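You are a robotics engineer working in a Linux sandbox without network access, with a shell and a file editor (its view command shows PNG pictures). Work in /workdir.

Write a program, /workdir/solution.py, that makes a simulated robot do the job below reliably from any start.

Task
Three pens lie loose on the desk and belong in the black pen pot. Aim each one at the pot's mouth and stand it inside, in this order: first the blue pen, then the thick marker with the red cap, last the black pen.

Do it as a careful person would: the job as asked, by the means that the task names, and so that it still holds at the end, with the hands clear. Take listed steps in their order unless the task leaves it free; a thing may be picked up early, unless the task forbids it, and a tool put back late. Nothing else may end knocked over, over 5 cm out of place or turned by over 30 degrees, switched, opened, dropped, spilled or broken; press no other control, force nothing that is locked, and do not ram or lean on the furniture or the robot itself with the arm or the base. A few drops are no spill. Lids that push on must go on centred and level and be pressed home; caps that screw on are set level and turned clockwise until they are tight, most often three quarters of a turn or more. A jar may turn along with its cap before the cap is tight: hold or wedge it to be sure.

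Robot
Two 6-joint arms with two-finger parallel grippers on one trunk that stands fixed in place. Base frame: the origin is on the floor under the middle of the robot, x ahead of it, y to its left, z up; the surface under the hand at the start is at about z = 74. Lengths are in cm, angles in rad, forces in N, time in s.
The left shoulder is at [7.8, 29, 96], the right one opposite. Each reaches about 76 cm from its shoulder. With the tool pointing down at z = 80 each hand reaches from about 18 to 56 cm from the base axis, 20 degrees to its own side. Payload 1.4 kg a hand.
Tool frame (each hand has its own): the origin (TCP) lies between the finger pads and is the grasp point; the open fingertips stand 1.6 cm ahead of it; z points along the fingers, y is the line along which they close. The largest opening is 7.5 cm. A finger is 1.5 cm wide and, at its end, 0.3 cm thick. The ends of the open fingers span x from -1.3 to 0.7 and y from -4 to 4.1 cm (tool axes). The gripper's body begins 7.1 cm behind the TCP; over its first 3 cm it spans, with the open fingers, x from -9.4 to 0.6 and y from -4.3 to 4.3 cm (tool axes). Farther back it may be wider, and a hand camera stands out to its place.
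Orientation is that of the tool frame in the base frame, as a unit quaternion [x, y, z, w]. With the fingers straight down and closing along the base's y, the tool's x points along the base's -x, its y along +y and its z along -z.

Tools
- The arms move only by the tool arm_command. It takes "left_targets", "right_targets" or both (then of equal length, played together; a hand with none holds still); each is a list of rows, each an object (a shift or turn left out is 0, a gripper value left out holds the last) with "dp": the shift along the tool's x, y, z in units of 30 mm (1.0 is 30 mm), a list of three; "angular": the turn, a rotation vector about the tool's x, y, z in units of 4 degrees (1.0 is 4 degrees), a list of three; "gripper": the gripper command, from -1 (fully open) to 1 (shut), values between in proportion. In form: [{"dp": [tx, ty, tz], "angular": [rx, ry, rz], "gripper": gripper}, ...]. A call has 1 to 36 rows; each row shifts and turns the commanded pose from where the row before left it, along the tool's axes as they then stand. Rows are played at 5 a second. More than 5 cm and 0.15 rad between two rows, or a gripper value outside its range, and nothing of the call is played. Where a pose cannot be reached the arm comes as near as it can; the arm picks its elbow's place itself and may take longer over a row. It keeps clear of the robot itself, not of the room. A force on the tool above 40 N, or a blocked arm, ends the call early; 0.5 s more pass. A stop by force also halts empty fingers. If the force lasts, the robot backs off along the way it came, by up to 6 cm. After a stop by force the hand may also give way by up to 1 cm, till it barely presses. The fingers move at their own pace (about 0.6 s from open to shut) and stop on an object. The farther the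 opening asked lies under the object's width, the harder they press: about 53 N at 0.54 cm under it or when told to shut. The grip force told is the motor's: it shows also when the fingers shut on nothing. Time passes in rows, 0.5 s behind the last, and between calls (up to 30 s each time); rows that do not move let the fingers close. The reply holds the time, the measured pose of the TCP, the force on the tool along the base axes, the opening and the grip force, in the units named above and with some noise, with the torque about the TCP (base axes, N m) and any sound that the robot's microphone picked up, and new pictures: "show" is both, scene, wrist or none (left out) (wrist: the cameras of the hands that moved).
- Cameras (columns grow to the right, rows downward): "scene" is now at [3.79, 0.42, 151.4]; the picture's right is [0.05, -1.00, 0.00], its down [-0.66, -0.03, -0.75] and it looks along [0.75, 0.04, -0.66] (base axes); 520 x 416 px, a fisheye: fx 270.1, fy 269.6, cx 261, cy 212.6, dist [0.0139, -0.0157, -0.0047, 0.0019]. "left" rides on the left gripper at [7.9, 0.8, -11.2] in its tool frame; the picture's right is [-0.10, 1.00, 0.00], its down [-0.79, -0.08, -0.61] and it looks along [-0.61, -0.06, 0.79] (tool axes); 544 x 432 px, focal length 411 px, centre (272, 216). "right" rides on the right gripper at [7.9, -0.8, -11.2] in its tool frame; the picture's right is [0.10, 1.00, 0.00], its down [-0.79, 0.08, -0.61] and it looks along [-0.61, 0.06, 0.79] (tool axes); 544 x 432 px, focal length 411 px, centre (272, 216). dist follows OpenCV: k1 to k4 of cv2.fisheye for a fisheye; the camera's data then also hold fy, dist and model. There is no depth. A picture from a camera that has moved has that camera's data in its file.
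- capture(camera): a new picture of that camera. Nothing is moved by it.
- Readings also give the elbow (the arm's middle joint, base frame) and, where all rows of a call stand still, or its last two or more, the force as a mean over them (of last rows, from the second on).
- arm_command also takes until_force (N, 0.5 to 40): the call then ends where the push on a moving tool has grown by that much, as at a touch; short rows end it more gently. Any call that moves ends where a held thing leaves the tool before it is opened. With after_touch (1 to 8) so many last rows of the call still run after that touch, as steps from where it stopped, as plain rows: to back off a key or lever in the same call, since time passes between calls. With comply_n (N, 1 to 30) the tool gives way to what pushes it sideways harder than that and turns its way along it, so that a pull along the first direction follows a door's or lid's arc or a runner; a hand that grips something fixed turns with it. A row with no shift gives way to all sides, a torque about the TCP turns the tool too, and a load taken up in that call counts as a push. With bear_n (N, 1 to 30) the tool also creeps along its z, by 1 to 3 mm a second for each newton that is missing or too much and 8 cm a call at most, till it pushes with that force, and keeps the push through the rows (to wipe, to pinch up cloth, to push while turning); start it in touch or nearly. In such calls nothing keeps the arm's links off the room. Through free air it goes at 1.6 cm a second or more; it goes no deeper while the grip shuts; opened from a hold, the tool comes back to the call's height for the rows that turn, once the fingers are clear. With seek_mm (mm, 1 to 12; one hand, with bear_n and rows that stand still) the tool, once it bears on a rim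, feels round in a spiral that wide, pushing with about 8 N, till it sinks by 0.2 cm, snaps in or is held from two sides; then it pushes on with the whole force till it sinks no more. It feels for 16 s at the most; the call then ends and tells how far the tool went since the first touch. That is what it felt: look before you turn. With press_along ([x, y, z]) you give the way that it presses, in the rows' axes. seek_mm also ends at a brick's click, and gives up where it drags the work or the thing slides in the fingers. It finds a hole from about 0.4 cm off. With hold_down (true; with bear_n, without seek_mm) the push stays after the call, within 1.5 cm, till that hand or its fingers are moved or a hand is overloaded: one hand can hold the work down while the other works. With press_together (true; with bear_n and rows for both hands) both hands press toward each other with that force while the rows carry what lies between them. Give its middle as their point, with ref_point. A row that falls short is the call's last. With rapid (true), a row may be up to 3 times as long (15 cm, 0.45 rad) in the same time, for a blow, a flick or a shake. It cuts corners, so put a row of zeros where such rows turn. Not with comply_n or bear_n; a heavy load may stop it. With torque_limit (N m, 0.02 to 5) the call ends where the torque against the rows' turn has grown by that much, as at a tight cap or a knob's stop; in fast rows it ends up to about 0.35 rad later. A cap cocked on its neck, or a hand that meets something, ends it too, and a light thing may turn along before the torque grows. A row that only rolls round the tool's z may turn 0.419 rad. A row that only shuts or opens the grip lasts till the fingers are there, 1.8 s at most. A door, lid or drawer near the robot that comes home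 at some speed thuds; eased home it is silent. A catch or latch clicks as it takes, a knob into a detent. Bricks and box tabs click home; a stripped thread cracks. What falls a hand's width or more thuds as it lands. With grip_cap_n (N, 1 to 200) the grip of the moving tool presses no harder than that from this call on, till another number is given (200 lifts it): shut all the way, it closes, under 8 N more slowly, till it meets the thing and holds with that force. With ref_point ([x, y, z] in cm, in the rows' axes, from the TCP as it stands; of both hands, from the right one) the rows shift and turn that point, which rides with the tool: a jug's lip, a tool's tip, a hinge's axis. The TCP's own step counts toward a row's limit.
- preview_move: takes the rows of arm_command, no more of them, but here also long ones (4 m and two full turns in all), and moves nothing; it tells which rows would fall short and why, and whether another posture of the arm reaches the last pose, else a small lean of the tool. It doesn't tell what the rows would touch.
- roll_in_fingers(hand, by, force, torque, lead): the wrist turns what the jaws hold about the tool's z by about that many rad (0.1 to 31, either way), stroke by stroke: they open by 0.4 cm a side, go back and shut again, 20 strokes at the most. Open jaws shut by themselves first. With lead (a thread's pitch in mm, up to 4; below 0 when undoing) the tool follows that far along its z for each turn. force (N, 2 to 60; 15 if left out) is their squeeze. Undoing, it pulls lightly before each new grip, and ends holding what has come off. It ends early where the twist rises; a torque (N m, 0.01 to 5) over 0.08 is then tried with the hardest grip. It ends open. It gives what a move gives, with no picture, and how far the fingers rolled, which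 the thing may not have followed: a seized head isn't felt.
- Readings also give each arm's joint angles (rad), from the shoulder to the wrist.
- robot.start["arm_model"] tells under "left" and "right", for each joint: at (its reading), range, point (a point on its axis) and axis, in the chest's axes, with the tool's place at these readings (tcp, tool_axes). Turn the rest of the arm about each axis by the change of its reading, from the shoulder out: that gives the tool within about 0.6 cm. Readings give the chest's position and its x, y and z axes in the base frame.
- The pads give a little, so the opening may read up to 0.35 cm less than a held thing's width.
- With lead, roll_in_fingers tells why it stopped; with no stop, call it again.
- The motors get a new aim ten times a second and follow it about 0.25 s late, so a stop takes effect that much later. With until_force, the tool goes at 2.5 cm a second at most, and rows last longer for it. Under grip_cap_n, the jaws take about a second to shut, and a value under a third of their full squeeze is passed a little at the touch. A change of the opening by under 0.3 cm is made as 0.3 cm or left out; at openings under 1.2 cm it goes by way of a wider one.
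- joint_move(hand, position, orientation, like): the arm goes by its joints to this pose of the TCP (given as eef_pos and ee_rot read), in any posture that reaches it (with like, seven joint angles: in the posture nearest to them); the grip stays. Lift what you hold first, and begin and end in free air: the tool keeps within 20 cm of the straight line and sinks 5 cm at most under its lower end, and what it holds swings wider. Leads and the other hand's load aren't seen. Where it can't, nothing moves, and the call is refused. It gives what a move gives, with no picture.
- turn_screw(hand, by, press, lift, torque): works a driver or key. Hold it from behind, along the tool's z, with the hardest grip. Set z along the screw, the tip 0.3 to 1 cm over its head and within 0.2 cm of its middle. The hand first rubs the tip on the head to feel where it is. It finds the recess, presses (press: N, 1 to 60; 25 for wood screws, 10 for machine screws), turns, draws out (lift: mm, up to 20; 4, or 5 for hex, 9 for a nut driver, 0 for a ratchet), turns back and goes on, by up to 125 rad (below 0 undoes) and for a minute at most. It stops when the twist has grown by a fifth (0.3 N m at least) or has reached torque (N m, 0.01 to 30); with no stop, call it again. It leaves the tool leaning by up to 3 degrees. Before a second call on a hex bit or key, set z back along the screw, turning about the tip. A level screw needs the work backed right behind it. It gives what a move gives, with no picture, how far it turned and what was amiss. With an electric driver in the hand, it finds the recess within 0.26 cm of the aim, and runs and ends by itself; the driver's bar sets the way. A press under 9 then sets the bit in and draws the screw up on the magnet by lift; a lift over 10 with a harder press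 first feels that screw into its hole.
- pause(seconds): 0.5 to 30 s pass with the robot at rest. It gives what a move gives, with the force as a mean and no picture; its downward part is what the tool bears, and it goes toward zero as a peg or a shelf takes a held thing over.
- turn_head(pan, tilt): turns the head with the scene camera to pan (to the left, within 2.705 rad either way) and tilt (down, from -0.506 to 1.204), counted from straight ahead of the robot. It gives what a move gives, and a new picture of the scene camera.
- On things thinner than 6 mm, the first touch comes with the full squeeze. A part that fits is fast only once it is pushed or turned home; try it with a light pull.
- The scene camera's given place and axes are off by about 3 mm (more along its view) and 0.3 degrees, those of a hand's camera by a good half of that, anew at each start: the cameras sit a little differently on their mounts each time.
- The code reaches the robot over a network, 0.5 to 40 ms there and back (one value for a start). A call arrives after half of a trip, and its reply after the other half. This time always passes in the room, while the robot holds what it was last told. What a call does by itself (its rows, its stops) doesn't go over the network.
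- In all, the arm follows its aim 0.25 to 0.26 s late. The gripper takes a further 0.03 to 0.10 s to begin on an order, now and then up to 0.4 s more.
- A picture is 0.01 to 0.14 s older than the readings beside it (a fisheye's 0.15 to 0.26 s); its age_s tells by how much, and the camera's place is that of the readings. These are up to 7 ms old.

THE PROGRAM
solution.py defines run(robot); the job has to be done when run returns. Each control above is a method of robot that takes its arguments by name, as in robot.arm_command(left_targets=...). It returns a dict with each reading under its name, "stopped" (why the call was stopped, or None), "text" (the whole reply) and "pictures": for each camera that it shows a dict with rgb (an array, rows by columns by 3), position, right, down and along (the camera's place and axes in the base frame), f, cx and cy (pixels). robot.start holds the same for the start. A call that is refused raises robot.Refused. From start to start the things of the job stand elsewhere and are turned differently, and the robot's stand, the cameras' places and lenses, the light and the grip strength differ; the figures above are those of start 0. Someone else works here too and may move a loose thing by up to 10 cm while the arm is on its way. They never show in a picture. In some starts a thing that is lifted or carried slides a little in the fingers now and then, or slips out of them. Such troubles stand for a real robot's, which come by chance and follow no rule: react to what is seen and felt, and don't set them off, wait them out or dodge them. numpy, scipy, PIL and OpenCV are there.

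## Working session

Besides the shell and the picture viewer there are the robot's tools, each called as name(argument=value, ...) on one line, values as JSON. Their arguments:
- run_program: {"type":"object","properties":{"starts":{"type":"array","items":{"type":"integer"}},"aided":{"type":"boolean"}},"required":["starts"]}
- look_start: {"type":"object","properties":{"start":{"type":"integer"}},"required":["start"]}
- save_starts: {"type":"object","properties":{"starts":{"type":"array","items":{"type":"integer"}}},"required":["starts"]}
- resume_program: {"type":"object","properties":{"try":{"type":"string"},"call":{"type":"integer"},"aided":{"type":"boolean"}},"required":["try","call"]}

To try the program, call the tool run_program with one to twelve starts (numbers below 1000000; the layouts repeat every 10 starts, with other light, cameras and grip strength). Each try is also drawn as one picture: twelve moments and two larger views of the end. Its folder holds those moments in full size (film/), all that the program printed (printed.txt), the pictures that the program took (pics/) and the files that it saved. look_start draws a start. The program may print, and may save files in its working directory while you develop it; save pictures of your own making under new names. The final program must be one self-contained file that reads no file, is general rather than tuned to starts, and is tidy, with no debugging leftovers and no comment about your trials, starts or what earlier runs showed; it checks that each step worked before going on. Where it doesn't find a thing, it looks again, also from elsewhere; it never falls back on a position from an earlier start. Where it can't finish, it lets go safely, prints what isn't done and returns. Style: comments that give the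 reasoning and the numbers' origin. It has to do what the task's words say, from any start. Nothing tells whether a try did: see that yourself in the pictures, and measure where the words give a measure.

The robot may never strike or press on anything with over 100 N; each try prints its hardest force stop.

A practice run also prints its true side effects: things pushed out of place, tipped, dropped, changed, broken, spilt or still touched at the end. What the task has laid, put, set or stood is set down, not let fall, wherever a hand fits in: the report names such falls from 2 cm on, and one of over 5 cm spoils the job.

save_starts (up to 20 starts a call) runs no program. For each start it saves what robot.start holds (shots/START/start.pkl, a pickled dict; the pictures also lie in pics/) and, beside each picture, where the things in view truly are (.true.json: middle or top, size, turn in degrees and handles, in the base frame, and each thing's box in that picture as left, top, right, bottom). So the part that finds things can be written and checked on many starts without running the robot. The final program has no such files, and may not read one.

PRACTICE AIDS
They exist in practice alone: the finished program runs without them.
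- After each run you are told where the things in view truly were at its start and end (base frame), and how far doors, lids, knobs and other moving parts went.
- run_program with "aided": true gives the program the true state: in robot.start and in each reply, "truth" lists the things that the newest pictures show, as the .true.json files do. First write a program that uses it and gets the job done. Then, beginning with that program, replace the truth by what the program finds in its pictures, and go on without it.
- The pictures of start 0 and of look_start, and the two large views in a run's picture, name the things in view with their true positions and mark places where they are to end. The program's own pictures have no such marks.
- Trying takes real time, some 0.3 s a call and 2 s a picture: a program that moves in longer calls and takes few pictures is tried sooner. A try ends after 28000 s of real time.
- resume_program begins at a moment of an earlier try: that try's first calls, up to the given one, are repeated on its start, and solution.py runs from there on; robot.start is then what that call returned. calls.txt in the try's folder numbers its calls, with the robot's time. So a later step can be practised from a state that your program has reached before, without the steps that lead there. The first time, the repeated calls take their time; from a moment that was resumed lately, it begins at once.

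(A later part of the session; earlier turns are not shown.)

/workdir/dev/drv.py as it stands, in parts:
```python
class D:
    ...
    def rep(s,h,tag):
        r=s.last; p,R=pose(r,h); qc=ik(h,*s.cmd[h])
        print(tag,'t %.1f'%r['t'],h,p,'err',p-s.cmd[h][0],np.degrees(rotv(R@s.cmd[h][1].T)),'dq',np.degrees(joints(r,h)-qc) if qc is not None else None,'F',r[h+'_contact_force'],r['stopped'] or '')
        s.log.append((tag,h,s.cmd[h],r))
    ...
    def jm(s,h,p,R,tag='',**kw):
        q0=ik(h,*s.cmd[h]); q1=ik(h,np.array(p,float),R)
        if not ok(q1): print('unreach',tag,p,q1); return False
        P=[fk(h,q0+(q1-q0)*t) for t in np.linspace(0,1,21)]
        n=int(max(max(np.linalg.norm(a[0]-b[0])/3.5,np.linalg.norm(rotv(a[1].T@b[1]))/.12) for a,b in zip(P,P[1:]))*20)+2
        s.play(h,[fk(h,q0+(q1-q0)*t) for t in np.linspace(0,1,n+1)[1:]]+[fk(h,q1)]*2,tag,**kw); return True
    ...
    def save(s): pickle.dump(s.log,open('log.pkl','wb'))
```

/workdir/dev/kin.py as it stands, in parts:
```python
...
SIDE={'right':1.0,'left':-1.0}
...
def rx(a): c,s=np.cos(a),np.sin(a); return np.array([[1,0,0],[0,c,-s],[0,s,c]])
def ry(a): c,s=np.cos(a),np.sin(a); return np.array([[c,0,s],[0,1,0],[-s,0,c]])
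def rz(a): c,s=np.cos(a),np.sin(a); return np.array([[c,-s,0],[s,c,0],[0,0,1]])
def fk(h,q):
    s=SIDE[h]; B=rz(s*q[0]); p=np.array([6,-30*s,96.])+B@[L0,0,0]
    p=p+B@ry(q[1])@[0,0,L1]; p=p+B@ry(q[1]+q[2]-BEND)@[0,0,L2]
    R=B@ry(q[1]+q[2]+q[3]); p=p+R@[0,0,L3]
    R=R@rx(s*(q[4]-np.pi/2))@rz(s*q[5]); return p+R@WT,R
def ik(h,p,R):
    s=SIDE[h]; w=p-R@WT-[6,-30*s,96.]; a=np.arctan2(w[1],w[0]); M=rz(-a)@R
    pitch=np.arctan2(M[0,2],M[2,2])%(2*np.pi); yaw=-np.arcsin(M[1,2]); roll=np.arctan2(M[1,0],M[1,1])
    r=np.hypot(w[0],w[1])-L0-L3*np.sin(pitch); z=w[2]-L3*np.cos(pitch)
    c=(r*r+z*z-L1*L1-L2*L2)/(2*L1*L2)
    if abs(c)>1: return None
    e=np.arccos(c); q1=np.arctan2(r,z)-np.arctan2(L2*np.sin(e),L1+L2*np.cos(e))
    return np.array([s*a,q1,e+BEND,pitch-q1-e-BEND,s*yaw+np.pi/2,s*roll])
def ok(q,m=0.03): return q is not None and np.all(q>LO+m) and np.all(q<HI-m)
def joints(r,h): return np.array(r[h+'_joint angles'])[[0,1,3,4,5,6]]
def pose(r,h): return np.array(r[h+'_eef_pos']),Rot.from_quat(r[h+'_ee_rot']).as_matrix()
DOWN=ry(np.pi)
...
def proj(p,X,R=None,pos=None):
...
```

```bash
cd /workdir; ls runs/002_start0 runs/002_start0/pics; grep -v '^left_\|^right_\|^chest' runs/002_start0/printed.txt | cut -c1-400 | head -70
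```

```text
runs/002_start0:
calls.txt
film
film.png
log.pkl
pics
printed.txt
solution.py

runs/002_start0/pics:
000_left.json
000_left.png
000_right.json
000_right.png
000_scene.json
000_scene.png
002_scene.json
002_scene.png
006_right.json
006_right.png
006_scene.json
006_scene.png
010_right.json
010_right.png
011_right.json
011_right.png
012_right.json
012_right.png
014_right.json
014_right.png
030_right.json
030_right.png
030_scene.json
030_scene.png
[0.   0.01 0.05] [-0.  0.  0. -0. -0. -0.]
[-0.04  0.01  0.02] [ 0.  0. -0. -0.  0. -0.]
park t 2.4 left [28.15 32.09 99.97] err [ 0.15  0.09 -0.03] [0.46 0.23 0.  ] dq [ 0.15  0.53 -0.41  0.13  0.53  0.15] F [3.2, 0.2, 2.4] 
head t 3.6 left [28.15 32.09 99.97] err [ 0.15  0.09 -0.03] [0.46 0.23 0.  ] dq [ 0.15  0.53 -0.35  0.13  0.53  0.15] F [4.0, -0.2, 2.1] 
still t 4.5 left [28.15 32.09 99.96] err [ 0.15  0.09 -0.04] [0.46 0.23 0.  ] dq [ 0.15  0.53 -0.35  0.13  0.53  0.15] F [3.1, -0.4, 2.5] 
still t 5.5 left [28.14 32.09 99.96] err [ 0.14  0.09 -0.04] [0.46 0.23 0.  ] dq [ 0.15  0.53 -0.35  0.13  0.53  0.15] F [3.1, -1.0, 0.6] 
still t 6.4 left [28.13 32.09 99.96] err [ 0.13  0.09 -0.04] [0.46 0.34 0.  ] dq [ 0.15  0.53 -0.35  0.13  0.53  0.15] F [4.0, -0.6, 1.5] 
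free t 9.8 right [ 38.25 -19.98  85.5 ] err [0.25 0.02 0.5 ] [ 0.34 -0.57  0.34] dq [-0.06 -0.57 -0.61  0.46 -0.22 -0.46] F [0.6, -0.8, 1.2] 
still t 10.7 right [ 38.25 -19.98  85.49] err [0.25 0.02 0.49] [ 0.34 -0.57  0.34] dq [-0.06 -0.57 -0.61  0.46 -0.22 -0.35] F [-0.4, -0.9, 1.7] 
still t 11.7 right [ 38.24 -19.99  85.49] err [0.24 0.01 0.49] [ 0.34 -0.57  0.34] dq [-0.06 -0.57 -0.5   0.46 -0.22 -0.35] F [0.2, -0.4, 1.2] 
still t 12.6 right [ 38.24 -19.99  85.48] err [0.24 0.01 0.48] [ 0.34 -0.57  0.34] dq [-0.06 -0.46 -0.5   0.46 -0.22 -0.35] F [-0.3, -0.5, 1.6] 
t: 12.6
right joints allow a turn about the tool's z of: [1.745, -2.443]
head pan, tilt: [0.0, 0.981]
dict_keys(['stopped', 'text', 't', 'left_eef_pos', 'left_ee_rot', 'left_contact_force', 'left_mean force', 'left_torque', 'left_opening', 'left_finger_force', 'left_joint angles', 'left_elbow', 'right_eef_pos', 'right_ee_rot', 'right_contact_force', 'right_mean force', 'right_torque', 'right_opening', 'right_finger_force', 'right_joint angles', 'right_elbow', "right joints allow a turn about the t
grip t 13.5 right [ 38.25 -19.94  85.46] err [0.25 0.06 0.46] [ 0.34 -0.57  0.11] dq [ 0.05 -0.46 -0.5   0.35 -0.1  -0.06] F [0.0, 0.1, 1.9] 
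3.8 0.0
grip t 14.5 right [ 38.23 -19.95  85.44] err [0.23 0.05 0.44] [ 0.34 -0.57  0.  ] dq [-0.06 -0.46 -0.44  0.29 -0.22 -0.18] F [0.3, -0.2, 0.8] 
2.3 0.0
grip t 15.5 right [ 38.22 -19.92  85.43] err [0.22 0.08 0.43] [ 0.23 -0.57  0.11] dq [ 0.05 -0.46 -0.44  0.29  0.01 -0.06] F [-1.0, -0.4, 1.1] 
1.01 0.0
grip t 16.4 right [ 38.24 -19.94  85.41] err [0.24 0.06 0.41] [ 0.34 -0.57  0.  ] dq [-0.06 -0.46 -0.44  0.18 -0.1  -0.06] F [0.0, -0.3, 1.2] 
0.0 40.8
down t 17.8 right [ 38.31 -19.93  79.45] err [0.31 0.07 0.45] [ 0.34 -0.8   0.  ] dq [-0.06 -0.75 -0.18  0.15 -0.1  -0.06] F [1.0, 0.6, 1.5] 
step t 18.5 right [ 38.29 -19.94  78.98] err [0.29 0.06 0.48] [ 0.34 -0.69  0.  ] dq [-0.06 -0.7  -0.19  0.1  -0.1  -0.06] F [0.9, 0.2, 2.0] 
step t 19.2 right [ 38.28 -19.96  78.45] err [0.28 0.04 0.45] [ 0.34 -0.69  0.  ] dq [-0.06 -0.77 -0.06 -0.01 -0.1  -0.06] F [0.6, 0.1, 3.1] 
step t 20.0 right [ 38.25 -19.93  77.94] err [0.25 0.07 0.44] [ 0.34 -0.69  0.  ] dq [-0.06 -0.69 -0.13  0.1  -0.1  -0.06] F [-0.3, 0.3, 0.8] 
step t 20.7 right [ 38.28 -19.95  77.49] err [0.28 0.05 0.49] [ 0.34 -0.8   0.  ] dq [-0.06 -0.79 -0.02  0.03 -0.1  -0.06] F [1.7, 0.7, 1.2] 
step t 21.4 right [ 38.28 -19.94  76.93] err [0.28 0.06 0.43] [ 0.34 -0.69  0.  ] dq [-0.06 -0.79 -0.05  0.01 -0.1  -0.06] F [-0.3, 0.4, 1.7] 
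step t 22.2 right [ 38.32 -19.91  76.48] err [0.32 0.09 0.48] [ 0.34 -0.8   0.  ] dq [-0.06 -0.81 -0.12  0.09 -0.1  -0.06] F [-0.6, 0.0, 2.2] 
step t 22.9 right [ 38.18 -19.95  75.93] err [0.18 0.05 0.43] [ 0.23 -0.57  0.  ] dq [-0.06 -0.78  0.    0.11 -0.1  -0.06] F [-1.1, -0.5, 2.2] 
step t 23.7 right [ 38.29 -19.93  75.62] err [0.29 0.07 0.62] [ 0.34 -0.69  0.  ] dq [-0.06 -1.05 -0.02  0.35 -0.1  -0.06] F [-1.2, -0.9, 3.9] 
step t 24.4 right [ 38.28 -19.92  75.62] err [0.28 0.08 1.12] [ 0.34 -0.69  0.  ] dq [-0.06 -1.79 -0.14  1.21 -0.1  -0.06] F [-2.2, 0.5, 6.2] 
step t 25.2 right [ 38.29 -19.93  75.61] err [0.29 0.07 1.61] [ 0.34 -0.69  0.  ] dq [-0.06 -2.54 -0.24  2.06 -0.1  -0.06] F [-2.5, -0.4, 10.0] 
step t 25.9 right [ 38.28 -19.92  75.6 ] err [0.28 0.08 2.1 ] [ 0.34 -0.69  0.  ] dq [-0.06 -3.3  -0.32  2.9  -0.1  -0.06] F [-4.0, -1.1, 11.9] 
step t 26.6 right [ 38.29 -19.93  75.59] err [0.29 0.07 2.59] [ 0.23 -0.57  0.  ] dq [-0.06 -3.96 -0.6   3.96 -0.1  -0.06] F [-3.5, -1.5, 14.8] 
contact t 27.6 right [ 38.29 -19.93  75.6 ] err [0.29 0.07 2.6 ] [ 0.23 -0.57  0.  ] dq [-0.06 -3.96 -0.6   3.96 -0.1  -0.06] F [-4.3, -0.7, 15.5] 
up t 28.3 right [ 38.28 -19.91  75.61] err [0.28 0.09 2.11] [ 0.23 -0.57  0.  ] dq [-0.06 -3.19 -0.55  3.13 -0.1  -0.06] F [-3.2, -0.5, 12.5] 
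up t 29.1 right [ 38.29 -19.93  75.61] err [0.29 0.07 1.61] [ 0.23 -0.57  0.  ] dq [-0.06 -2.42 -0.47  2.29 -0.1  -0.06] F [-2.2, -0.7, 10.1] 
up t 29.8 right [ 38.29 -19.92  75.62] err [0.29 0.08 1.12] [ 0.23 -0.57  0.  ] dq [-0.06 -1.67 -0.37  1.44 -0.1  -0.06] F [0.4, 0.2, 7.0] 
up t 30.6 right [ 38.3  -19.92  75.64] err [0.3  0.08 0.64] [ 0.23 -0.57  0.  ] dq [-0.06 -0.93 -0.25  0.58 -0.1  -0.06] F [-0.2, 0.7, 3.5] 
up t 31.3 right [ 38.29 -19.94  75.65] err [0.29 0.06 0.15] [ 0.23 -0.57  0.  ] dq [-0.06 -0.32 -0.11 -0.29 -0.1  -0.06] F [0.9, 0.3, 0.6] 
up t 32.0 right [ 38.16 -19.95  75.67] err [ 0.16  0.05 -0.33] [ 0.23 -0.34  0.  ] dq [-0.06  0.4   0.05 -0.88 -0.1  -0.06] F [3.3, 1.2, -2.5] 
up t 32.8 right [ 37.73 -20.12  76.  ] err [-0.27 -0.12 -0.5 ] [-0.11  0.69  0.  ] dq [-0.06  0.7   0.24 -0.28 -0.1  -0.06] F [0.4, 0.0, -1.6] 
up t 33.5 right [ 37.72 -20.09  76.51] err [-0.28 -0.09 -0.49] [-0.11  0.69  0.  ] dq [-0.06  0.7   0.38 -0.37 -0.1  -0.06] F [3.1, 0.7, -3.1] 
up t 34.6 right [ 37.69 -20.09  80.46] err [-0.31 -0.09 -0.54] [-0.11  0.69  0.  ] dq [-0.06  0.61  0.57 -0.41 -0.1  -0.06] F [-0.2, -0.5, -2.9] 
side t 35.4 right [ 37.74 -19.85  80.57] err [-0.26 -0.15 -0.43] [-0.11  0.69  0.  ] dq [-0.22  0.46  0.42 -0.28 -0.1  -0.22] F [-1.4, -1.6, -1.6] 
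side t 36.1 right [ 37.75 -19.58  80.6 ] err [-0.25 -0.18 -0.4 ] [-0.11  0.57  0.11] dq [-0.25  0.31  0.56 -0.38 -0.1  -0.31] F [-0.5, -1.1, -0.9] 
side t 36.9 right [ 37.81 -19.28  80.75] err [-0.19 -0.18 -0.25] [-0.    0.34  0.11] dq [-0.17  0.15  0.53 -0.32 -0.1  -0.4 ] F [3.0, 0.2, -1.6] 
side t 37.6 right [ 37.75 -18.99  80.77] err [-0.25 -0.19 -0.23] [-0.    0.46  0.11] dq [-0.2  -0.01  0.69 -0.31 -0.1  -0.32] F [-4.7, -2.9, -0.8] 
side t 38.3 right [ 37.84 -18.66  80.85] err [-0.16 -0.16 -0.15] [0.11 0.11 0.11] dq [-0.12 -0.18  0.57 -0.42 -0.1  -0.34] F [-2.0, -1.5, -0.7] 
side t 39.1 right [ 37.89 -18.73  80.89] err [-0.11  0.07 -0.11] [0.11 0.11 0.  ] dq [ 0.09 -0.01  0.29 -0.2  -0.1   0.09] F [0.1, -0.1, -1.6] 
side t 39.8 right [ 37.92 -18.9   80.89] err [-0.08  0.2  -0.11] [ 0.11  0.11 -0.11] dq [ 0.35  0.15  0.02 -0.09 -0.1   0.4 ] F [0.1, 1.2, -0.6] 
side t 40.6 right [ 37.99 -19.18  80.88] err [-0.01  0.22 -0.12] [-0.    0.11 -0.23] dq [ 0.27  0.31 -0.13 -0.1  -0.1   0.44] F [2.4, 1.5, -1.0] 
side t 41.3 right [ 37.95 -19.53  80.82] err [-0.05  0.17 -0.18] [-0.    0.34 -0.23] dq [ 0.19  0.46 -0.16  0.   -0.1   0.41] F [5.8, 2.8, -1.0] 
side t 42.0 right [ 37.84 -19.87  80.71] err [-0.16  0.13 -0.29] [-0.11  0.46 -0.23] dq [ 0.22  0.5  -0.   -0.01 -0.1   0.45] F [2.0, 0.5, -2.2] 
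until t 45.4 right [ 38.01 -19.87  75.64] err [0.01 0.13 3.64] [ 0.11  0.   -0.34] dq [ 0.17 -5.54 -0.65  6.16 -0.1   0.34] F [-1.9, -1.1, 0.5] stopped in row 14 (right hand): the force on the tool changed by as much as was asked; the commanded pose now lies on the row's line, as far along as the tool got
t: 45.4
right joints allow a turn about the tool's z of: [1.745, -2.443]
head pan, tilt: [0.0, 0.981]
stopped in row 14 (right hand): the force on the tool changed by as much as was asked; the commanded pose now lies on the row's line, as far along as the tool got
still t 46.3 right [ 38.   -19.88  75.64] err [0.   0.12 3.64] [0.11 0.   0.  ] dq [ 0.17 -5.54 -0.65  6.16  0.01  0.17] F [0.1, 0.9, -0.4] 
up t 47.7 right [ 37.73 -20.04  82.96] err [-0.27 -0.04  2.96] [-0.23  0.8   0.  ] dq [ 0.05 -3.02 -2.57  6.47  0.01  0.05] F [3.2, 1.1, -3.2] 
{'stopped': None, 'text': 'every row is in reach', 'every row is in reach': '', 'truth': [{'name': 'pen', 'centre': [50.5, -5.5, 74.5], 'size': [14.2, 1.2, 1.0], 'yaw': -90.0, 'tilt': 0, 'foot_top_z': [74.0, 75.0]}, {'name': 'pen pot', 'centre': [54.0, 5.0, 78.9], 'size': [8.0, 8.0, 9.8], 'yaw': -90.0, 'tilt': 0, 'foot_top_z': [74.0, 83.8]}, {'name': 'marker pen', 'centre': [60.6, -7.2, 74.9], 'si
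```

View /workdir/runs/002_start0/film.png

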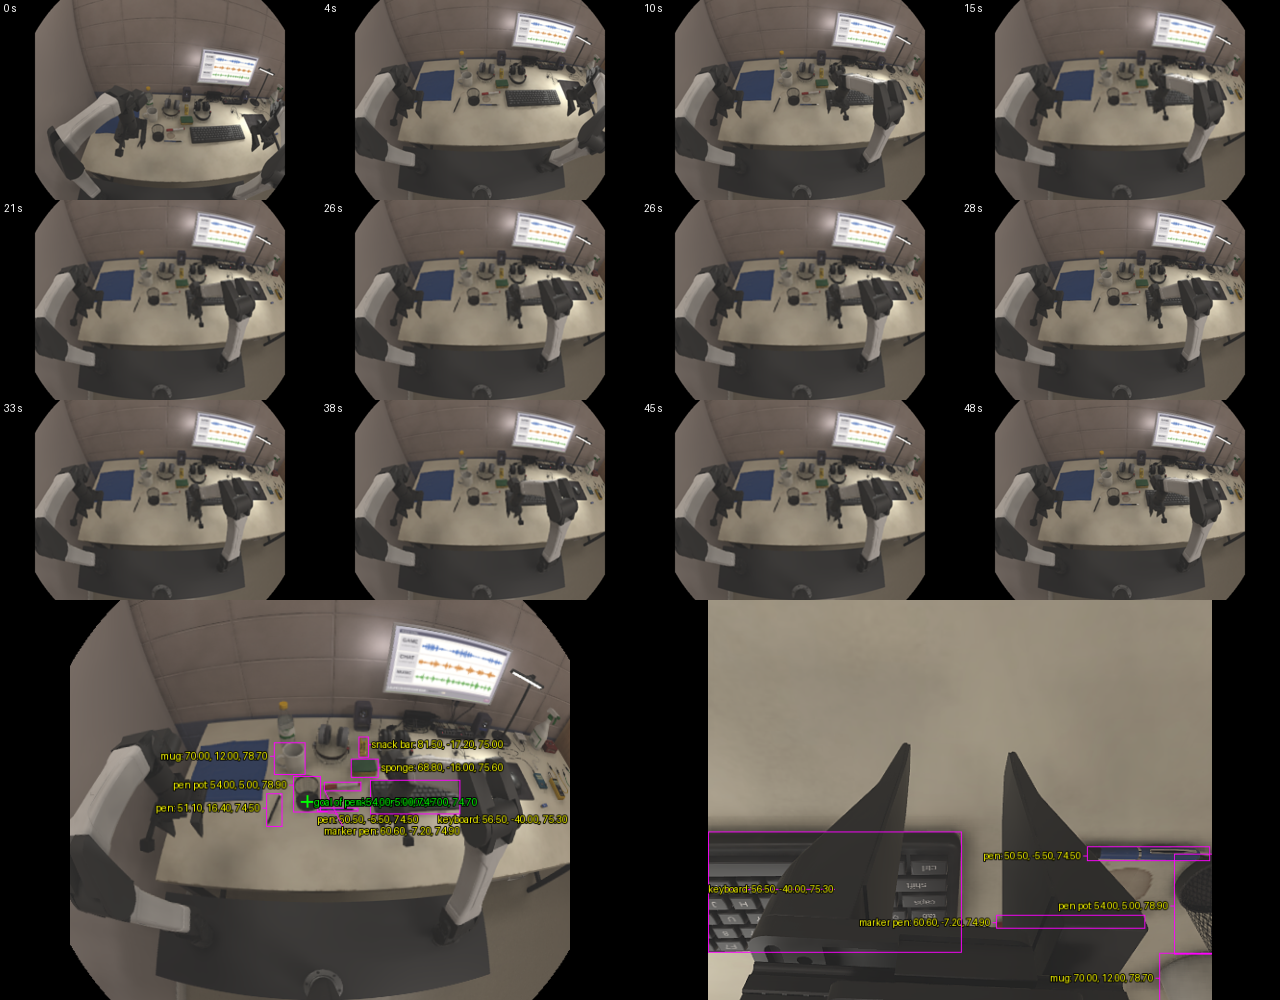

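```bash
cd /workdir; cat > dev/x2.py <<'E'
CAMP={'right':np.array([7.9,-.8,-11.2]),'left':np.array([7.9,.8,-11.2])}
def run(robot):
    d=D(robot); rad=np.radians; rng=np.random.default_rng(1)
    try:
        d.jm('left',[28,32,100],DOWN,'park'); d.jm('right',[28,-32,100],DOWN,'park')
        d.last=robot.turn_head(pan=0.0,tilt=0.98); d.rep('left','head')
        pot=np.array([t['centre'] for t in d.last['truth'] if t['name']=='pen pot'][0])
        for h in ('right','left'):
            s=SIDE[h]; n=0
            while n<12:
                R=rz(rng.uniform(-1.7,1.7)+.5*s); R=rz(.5*s)@ry(-rng.uniform(0,.5))@rx(rng.uniform(-.4,.4))@rz(-.5*s)@R@DOWN
                v=R@np.array([-.45,0,.89]); 
                if v[2]>-.7: continue
                tgt=np.array([pot[0]+4,pot[1]-(14 if h=='right' else 4),74])
                p=tgt-v*rng.uniform(28,42)-R@CAMP[h]
                if p[2]<89 or not ok(ik(h,p,R),.08): continue
                q0,q1=ik(h,*d.cmd[h]),ik(h,p,R)
                if min(fk(h,q0+(q1-q0)*t)[0][2] for t in np.linspace(0,1,10))<88: continue
                d.jm(h,p,R,'cal',show='wrist'); n+=1
            d.jm(h,[28,-32*s,100],DOWN,'park')
        # left looks at right
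        d.jm('left',[33,12,97],rx(-rad(35))@rz(-np.pi/2)@DOWN,'obs')
        d.jm('right',[33,-15,88],DOWN,'pose',g=0.73); d.last=robot.capture(camera='left'); d.log.append(('cap','left',None,d.last))
        d.jm('right',[35,-15,88],rz(np.pi/2)@DOWN,'pose'); d.last=robot.capture(camera='left')
        d.jm('right',[35,-15,88],rz(np.pi/2)@DOWN,'pose',g=-1); d.last=robot.capture(camera='left')
        d.jm('right',[35,-15,88],rz(-1.4)@DOWN,'pose',g=0.73); d.last=robot.capture(camera='left')
        d.jm('right',[45,-15,98],ry(-1.3)@DOWN,'pose',g=0.73,show='scene'); d.last=robot.capture(camera='left'); print(d.last.keys())
    finally: d.save()
E
cat dev/kin.py dev/drv.py dev/x2.py > solution.py; sed -i 's/^        print(tag/        0 and print(tag/' solution.py
```

```text
(no output)
```

run_program(starts=[5], aided=true)

```text
start 5: the program ran to its end; ended at 120 s after 40 calls; force stops 0; side effects: none; picture: runs/003_start5/film.png
truly, at the start (base frame, cm): pen middle [42.4, -1.2, 74.5], turned 89.0 degrees; pen pot middle [49.8, 5.3, 78.9], turned 169.0 degrees; marker pen middle [52.7, -3.5, 74.9], turned 11.0 degrees; pen middle [49.1, 20.0, 74.5], turned -177.0 degrees; mug middle [65.0, 12.0, 78.7], turned 110.0 degrees
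truly, at the end (base frame, cm): pen middle [42.4, -1.2, 74.5], turned 89.0 degrees; pen pot middle [49.8, 5.3, 78.9], turned 169.0 degrees; marker pen middle [52.7, -3.5, 74.9], turned 11.0 degrees; sponge middle [63.8, -16.0, 75.6]; keyboard middle [51.5, -40.0, 75.3], turned -88.0 degrees; mug middle [65.0, 12.0, 78.7], turned 110.0 degrees; snack bar middle [76.5, -17.2, 75.0], turned -6.0 degrees; grey headphones middle [74.9, -4.2, 78.3], turned -102.0 degrees; black headphones middle [73.4, -30.0, 78.3], turned -90.0 degrees; lid middle [78.0, 14.0, 95.0], turned -90.0 degrees
dict_keys(['stopped', 'text', 'taken', 'truth', 'pictures'])
```

```bash
cd /workdir; ls runs/003_start5/pics/*.png | tail -8; cat > dev/tile.py <<'E'
import sys,cv2,numpy as np,os
def tile(ims,cols,w,out,labels=None):
    T=[]
    for i,im in enumerate(ims):
        if isinstance(im,str):
            lab=os.path.basename(im)[:-4]; im=cv2.imread(im)
        else: lab=labels[i] if labels else ''
        if not T: h=int(w*im.shape[0]/im.shape[1])
        im=cv2.resize(im,(w,h),interpolation=cv2.INTER_AREA if w<im.shape[1] else cv2.INTER_CUBIC); cv2.putText(im,lab,(3,14),0,0.45,(0,255,255),1); T.append(im)
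    while len(T)%cols: T.append(T[0]*0)
    cv2.imwrite(out,np.vstack([np.hstack(T[i:i+cols]) for i in range(0,len(T),cols)]))
if __name__=='__main__': tile(sys.argv[3:],int(sys.argv[1]),int(sys.argv[2]),'/workdir/dev/t.png')
E
python3 dev/tile.py 3 500 $(ls runs/003_start5/pics/*.png | tail -6)
```

```text
runs/003_start5/pics/040_left.png
runs/003_start5/pics/041_left.png
runs/003_start5/pics/047_left.png
runs/003_start5/pics/050_left.png
runs/003_start5/pics/052_left.png
runs/003_start5/pics/055_left.png
runs/003_start5/pics/056_scene.png
runs/003_start5/pics/057_left.png
```

View /workdir/dev/t.png

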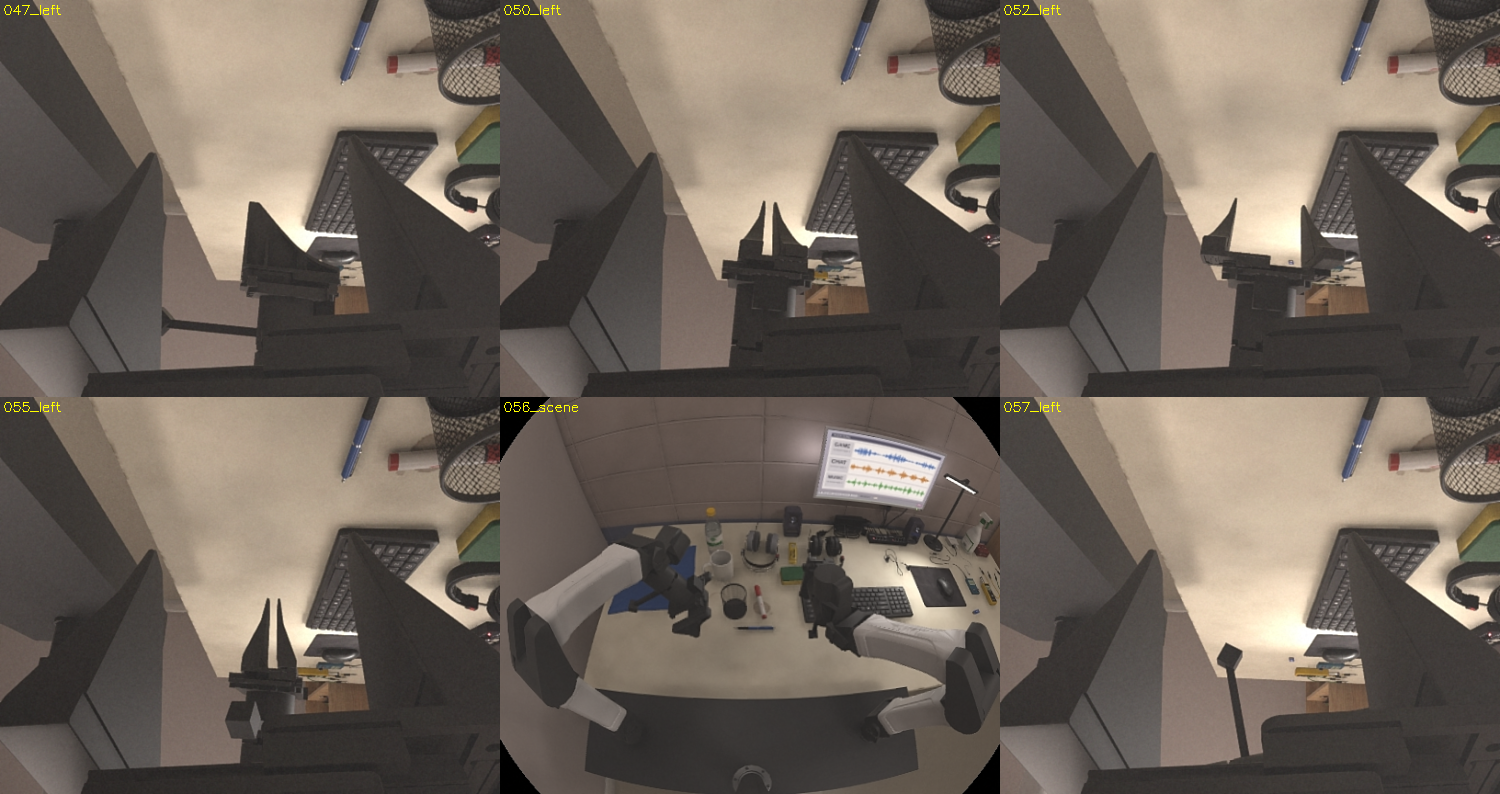

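```bash
cd /workdir; cat > dev/e2.py <<'E'
import sys; sys.path.insert(0,'dev')
from kin import *; import json
L=pickle.load(open('runs/003_start5/log.pkl','rb'))
P=[l[3] for l in L if l[0]=='pose']
out=[]
for r,n,ax,off in zip(P,('047','050','052','055'),(0,1,1,1),(0,-5,-5,0)):
    p=json.load(open(f'runs/003_start5/pics/{n}_left.json')); p={k:np.array(v) for k,v in p.items()}
    im=cv2.imread(f'runs/003_start5/pics/{n}_left.png'); t,R=pose(r,'right')
    a,z=np.meshgrid(np.arange(-14,14,1/14),np.arange(-18,8,1/14)); X=np.zeros(a.shape+(3,)); X[...,ax]=a; X[...,2]=z; X[...,1-ax]=off
    uv=proj(p,X.reshape(-1,3)@R.T+t).reshape(a.shape+(2,)).astype(np.float32)
    o=cv2.remap(im,uv[...,0],uv[...,1],cv2.INTER_CUBIC); o=(255*(o/255)**.6).astype(np.uint8)
    o[::28]=o[::28]*.6+np.array([0,100,0]); o[:,::28]=o[:,::28]*.6+np.array([0,100,0]); o[18*14]=(0,0,255); o[:,14*14]=(0,0,255)
    out.append(o)
cv2.imwrite('dev/t.png',np.hstack(out))
E
python3 dev/e2.py; cp dev/t.png dev/t2.png;  python3 dev/tile.py 6 260 $(ls runs/003_start5/pics/*.png | head -28 | tail -24)
```

```text
(no output)
```

View /workdir/dev/t2.png

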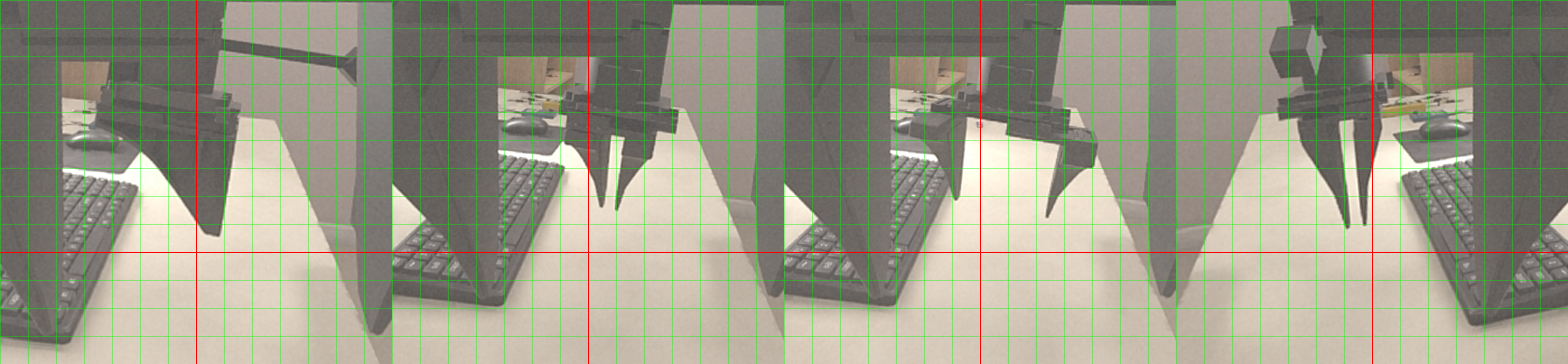

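View /workdir/dev/t.png

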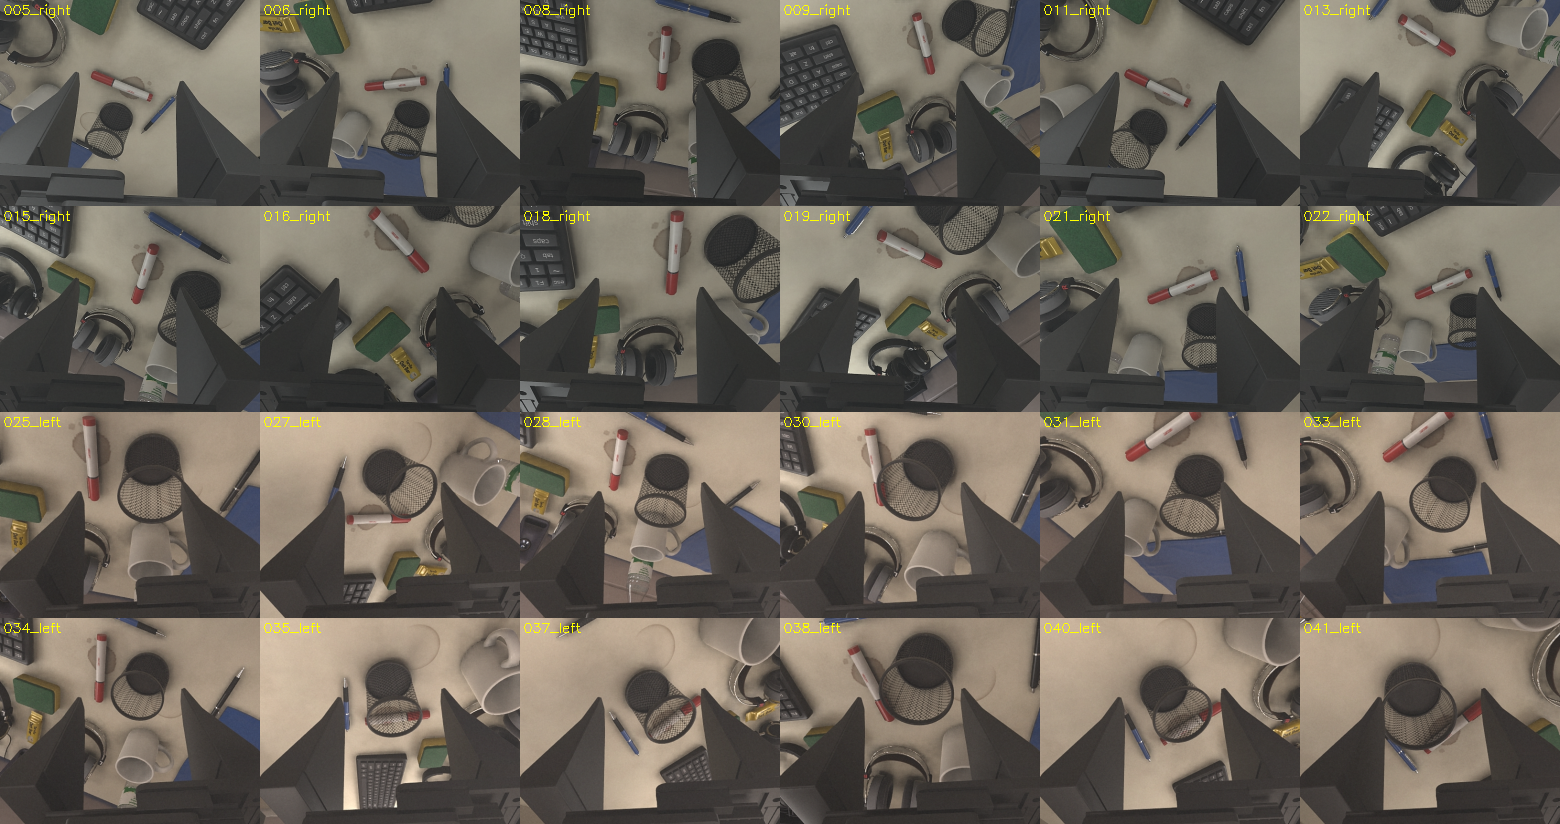

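```bash
cd /workdir; cat > dev/e3.py <<'E'
import sys; sys.path.insert(0,'dev')
from kin import *; import json,itertools
from scipy.optimize import least_squares
L=pickle.load(open(sys.argv[1]+'/log.pkl','rb'))
V=[(l[1],l[3]) for l in L if l[0]=='cal']
sift=cv2.SIFT_create(contrastThreshold=0.015)
mask=np.full((432,544),255,np.uint8)
cv2.fillPoly(mask,[np.array([(0,325),(160,135),(190,150),(190,335),(360,330),(360,140),(390,135),(544,285),(544,432),(0,432)])],0)
F=[]
for h,r in V:
    g=cv2.cvtColor(r['pictures'][h]['rgb'],cv2.COLOR_RGB2GRAY); k,ds=sift.detectAndCompute(g,mask); p=r['pictures'][h]
    F.append(((np.array([x.pt for x in k])+0.25-[p['cx'],p['cy']])/p['f'],ds))
M=[]
for i,j in itertools.combinations(range(len(V)),2):
    m=[a for a,b in cv2.BFMatcher().knnMatch(F[i][1],F[j][1],k=2) if a.distance<.75*b.distance]
    if len(m)<15: continue
    a=F[i][0][[x.queryIdx for x in m]]; b=F[j][0][[x.trainIdx for x in m]]
    E,inl=cv2.findEssentialMat(a,b,np.eye(3),cv2.RANSAC,.999,1/411); inl=inl.ravel()>0
    if inl.sum()>=15: M.append((i,j,np.c_[a[inl],np.ones(inl.sum())][:60],np.c_[b[inl],np.ones(inl.sum())][:60]))
print(len(M),sum(len(m[2]) for m in M))
mk=[t for t in V[0][1]['truth'] if t['name']=='marker pen'][0]; u=np.array([np.cos(np.radians(mk['yaw'])),np.sin(np.radians(mk['yaw'])),0])
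A=[]
for i,(h,r) in enumerate(V):
    im=r['pictures'][h]['rgb'].astype(float); red=(im[...,0]>1.7*im[...,1])&(im[...,0]>50)
    n,lab,st,cen=cv2.connectedComponentsWithStats(red.astype(np.uint8)); k=1+np.argmax(st[1:,4])
    if (h=='right' or i in(12,14,18)) and st[k,1]>1: A.append((i,np.array(mk['centre'])+u*4.6,cen[k]+.5))
    for t in r['truth']:
        pass
def cams(fun):
    C=[]
    for i,(h,r) in enumerate(V):
        p=r['pictures'][h]; t,R=fk(h,joints(r,h)); Rc=np.c_[p['right'],p['down'],p['along']]
        t2,R2=fun(i,h,joints(r,h)); C.append((t2+R2@R.T@(p['position']-t),R2@R.T@Rc))
    return C
def resid(C):
    o=[]
    for i,j,a,b in M:
        da=a@C[i][1].T; db=b@C[j][1].T; t=C[j][0]-C[i][0]; na=np.cross(t,da); nb=np.cross(t,db)
        o.append(411*np.sum(na*db,1)/np.sqrt((na**2).sum(1)+(nb**2).sum(1)))
    an=[(proj(V[i][1]['pictures'][V[i][0]],X,C[i][1],C[i][0])[0]-uv)*.5 for i,X,uv in A]
    return np.concatenate(o),np.concatenate(an)
def fit(name,n,fun,w=.3,x0=None):
    f=lambda x:np.r_[np.concatenate(resid(cams(lambda i,h,q:fun(x,i,h,q)))),(x if x0 is None else x-x0)*w]
    r=least_squares(f,np.zeros(n) if x0 is None else x0,loss='soft_l1',f_scale=3,max_nfev=15); r=least_squares(f,r.x,loss='cauchy',f_scale=1,max_nfev=15)
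    e,a=resid(cams(lambda i,h,q:fun(r.x,i,h,q))); print(name,'med epi %.2f anchor %.2f'%(np.median(abs(e)),2*np.median(abs(a)))); return r.x
def tool(t,R,x): return t+R@x[3:6],R@Rot.from_rotvec(np.radians(x[:3])).as_matrix()
H=lambda h:int(h=='left')
fit('none',1,lambda x,i,h,q:fk(h,q))
print(fit('joint',12,lambda x,i,h,q:fk(h,q+np.radians(x.reshape(2,6)[H(h)]))).reshape(2,6))
xt=fit('tool',12,lambda x,i,h,q:tool(*fk(h,q),x.reshape(2,6)[H(h)])).reshape(2,6); print(xt)
print(fit('both',24,lambda x,i,h,q:tool(*fk(h,q+np.radians(x.reshape(2,12)[H(h),6:])),x.reshape(2,12)[H(h)])).reshape(2,12))
x=fit('free',6*len(V),lambda x,i,h,q:tool(*fk(h,q),x.reshape(-1,6)[i]),.5,np.array([xt[H(h)] for h,r in V]).ravel()).reshape(-1,6)
for (h,r),xx in zip(V,x):
    t,R=fk(h,joints(r,h)); print(h[0],joints(r,h),'tool',xx,'world',R@xx[3:])
E
time python3 dev/e3.py runs/003_start5
```

```text
90 2232
none med epi 4.25 anchor 10.51
joint med epi 0.86 anchor 19.58
[[ 2.2   0.2   0.15 -3.25 -0.9   1.83]
 [-3.29  0.55 -0.01  4.49  1.57  3.79]]
tool med epi 2.71 anchor 12.85
[[-3.2  -2.44  5.59 -0.92 -0.45  2.81]
 [-1.3   4.32  3.07 -3.92  0.58  5.56]]
both med epi 0.78 anchor 18.11
[[-0.23 -0.08  0.77 -0.37 -0.05  1.05  2.06 -0.74  0.57 -3.4  -0.81  0.77]
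 [-0.06  0.13 -2.02 -0.35 -0.29  1.05 -3.11 -0.17  0.3   4.07  1.75  2.08]]
free med epi 0.45 anchor 3.04
r [ 0.34  0.73  0.84  1.4   1.6  -1.68] tool [-1.85 -3.2   4.69 -1.58 -1.25  3.7 ] world [ 1.06  2.07 -3.52]
r [ 0.44  0.34  1.57  0.97  1.69 -0.93] tool [ 0.36 -2.81  6.71 -2.3   0.47  2.82] world [ 0.85  2.37 -2.67]
r [0.63 0.67 1.03 1.36 1.77 0.45] tool [-3.27 -2.56  7.29 -1.86  0.96  3.58] world [ 2.32  0.87 -3.33]
r [0.12 0.55 1.2  1.32 1.13 0.34] tool [-2.9  -3.68  4.67 -1.36  0.72  4.17] world [ 1.52  2.17 -3.57]
r [ 0.57  0.53  1.34  1.04  1.89 -1.51] tool [-2.2  -2.32  4.76 -2.07 -1.18  3.05] world [ 1.22  1.92 -3.13]
r [0.22 0.28 1.65 0.89 1.19 1.13] tool [-4.57 -0.86  4.63 -1.25  0.35  3.36] world [ 1.79  0.75 -3.03]
r [0.76 0.7  1.13 1.28 1.98 0.38] tool [-8.84 -1.21  5.37 -1.61 -1.08  2.15] world [ 2.42 -0.91 -1.29]
r [0.23 0.72 1.15 1.15 1.21 0.89] tool [-4.65 -1.46  4.75 -1.11  0.27  3.15] world [ 1.16  0.73 -3.05]
r [0.33 0.78 1.07 1.15 1.39 0.26] tool [-2.73 -3.62  6.   -1.23  0.63  2.86] world [ 1.35  1.31 -2.56]
r [0.61 0.43 1.49 0.93 1.7  1.44] tool [-3.58 -0.46  6.97 -1.41  0.83  3.37] world [ 2.51 -0.31 -2.76]
r [ 0.47  0.83  0.86  1.38  1.68 -0.71] tool [-0.59 -1.24  5.64 -2.56  0.58  2.52] world [ 0.77  2.43 -2.59]
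r [ 0.27  0.42  1.42  1.11  1.46 -0.79] tool [-0.04 -4.69  5.34 -1.65  0.57  3.26] world [ 0.79  2.2  -2.87]
l [0.57 0.82 0.91 1.22 1.54 0.83] tool [-2.27  3.03  2.4  -3.38  0.92  4.18] world [ 3.63  1.27 -3.87]
l [ 0.85  0.61  1.26  1.15  2.02 -0.26] tool [ 1.79  0.99  3.73 -1.14  3.08  4.79] world [ 4.85  1.3  -2.92]
l [0.79 0.4  1.51 0.9  1.75 1.25] tool [-2.39  4.69  2.93 -5.01  1.49  3.6 ] world [ 4.81  3.38 -2.4 ]
l [0.34 0.68 1.19 1.07 1.2  0.48] tool [-2.39  6.11  0.6  -3.62  0.51  3.97] world [ 3.78 -0.74 -3.79]
l [0.74 0.73 1.07 1.07 1.79 1.85] tool [ 0.54  8.03  4.41 -6.11  0.58  4.96] world [ 3.64  5.71 -4.05]
l [0.55 0.51 1.4  0.86 1.49 1.71] tool [-1.67  3.53  1.93 -4.69  0.49  5.09] world [ 2.95  3.03 -5.5 ]
l [0.45 0.58 1.1  1.24 1.33 0.79] tool [-3.37  4.36  1.31 -4.03  0.82  4.6 ] world [ 4.    0.59 -4.66]
l [ 0.38  0.5   1.36  1.03  1.44 -1.05] tool [-1.31  5.67  2.91 -3.46  0.23  4.39] world [ 1.37 -4.24 -3.38]
l [ 0.45  0.24  1.82  0.61  1.58 -1.48] tool [-0.51  4.52  2.39 -3.09  0.16  5.2 ] world [ 1.16 -3.93 -4.44]
l [0.45 0.96 0.69 1.36 1.38 0.28] tool [-1.04  5.    1.94 -2.81  1.07  3.75] world [ 3.09 -0.31 -3.67]
l [ 0.57  0.44  1.54  0.81  1.71 -1.29] tool [-1.67  2.43  2.09 -4.46  0.98  5.04] world [ 1.54 -4.88 -4.48]
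l [ 0.61  0.83  1.02  1.08  1.74 -1.46] tool [-1.59  3.81  2.65 -0.74  1.37  6.39] world [ 2.51 -1.18 -5.97]
real	1m2.208s
user	1m12.666s
sys	0m0.413s
```

```bash
cd /workdir; sed -i '/^fit(.none/,$d' dev/e3.py; cat >> dev/e3.py <<'E'
def about_tcp(x,h,q):
    t,R=fk(h,q); return t+x[6:9]+R@x[9:12],fk(h,q+np.radians(x[:6]))[1]
x=fit('tcp',24,lambda x,i,h,q:about_tcp(x.reshape(2,12)[H(h)],h,q)).reshape(2,12); print(x)
def jw(x,h,q):
    t,R=fk(h,q+np.radians(x[:6])); return t+x[6:9]+R@x[9:12],R
x=fit('joint+shift',24,lambda x,i,h,q:jw(x.reshape(2,12)[H(h)],h,q)).reshape(2,12); print(x)
print(resid(cams(lambda i,h,q:jw(x[H(h)],h,q)))[1].reshape(-1,2).T*2)
print(V[0][1]['truth'][:2])
E
time python3 dev/e3.py runs/003_start5
```

```text
90 2232
tcp med epi 1.48 anchor 0.96
[[-0.22 -1.21 -1.21 -1.21 -1.05  1.75  0.09  0.29 -0.6  -0.42  0.11  0.5 ]
 [ 6.66  0.1   0.09  0.09 -2.41  6.94  0.08  4.4   1.27 -1.53 -0.07  5.  ]]
joint+shift med epi 0.94 anchor 0.73
[[-0.19 -1.59  0.94 -3.78 -0.9   1.23 -1.63 -0.74 -0.58 -0.11 -0.04  0.68]
 [-0.65 -6.02  0.71  4.51  1.47  2.76  0.11  0.46 -4.34 -0.59  0.04  2.5 ]]
[[-1.21  0.42 -0.76  0.01 -0.6  -0.75  0.06  0.05 -1.49 -1.95  2.03  1.11  0.76  1.21 -0.7 ]
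 [-0.22  0.21 -0.7  -0.19 -0.8  -0.14 -1.14 -0.11  0.03  1.45  1.35  1.21  0.44  0.34  0.76]]
[{'name': 'pen', 'centre': [42.4, -1.2, 74.5], 'size': [14.2, 1.2, 1.0], 'yaw': 89.0, 'tilt': 0, 'foot_top_z': [74.0, 75.0]}, {'name': 'pen pot', 'centre': [49.8, 5.3, 78.9], 'size': [8.0, 8.0, 9.8], 'yaw': 169.0, 'tilt': 0, 'foot_top_z': [74.0, 83.8]}]
real	0m31.497s
user	0m37.357s
sys	0m0.424s
```

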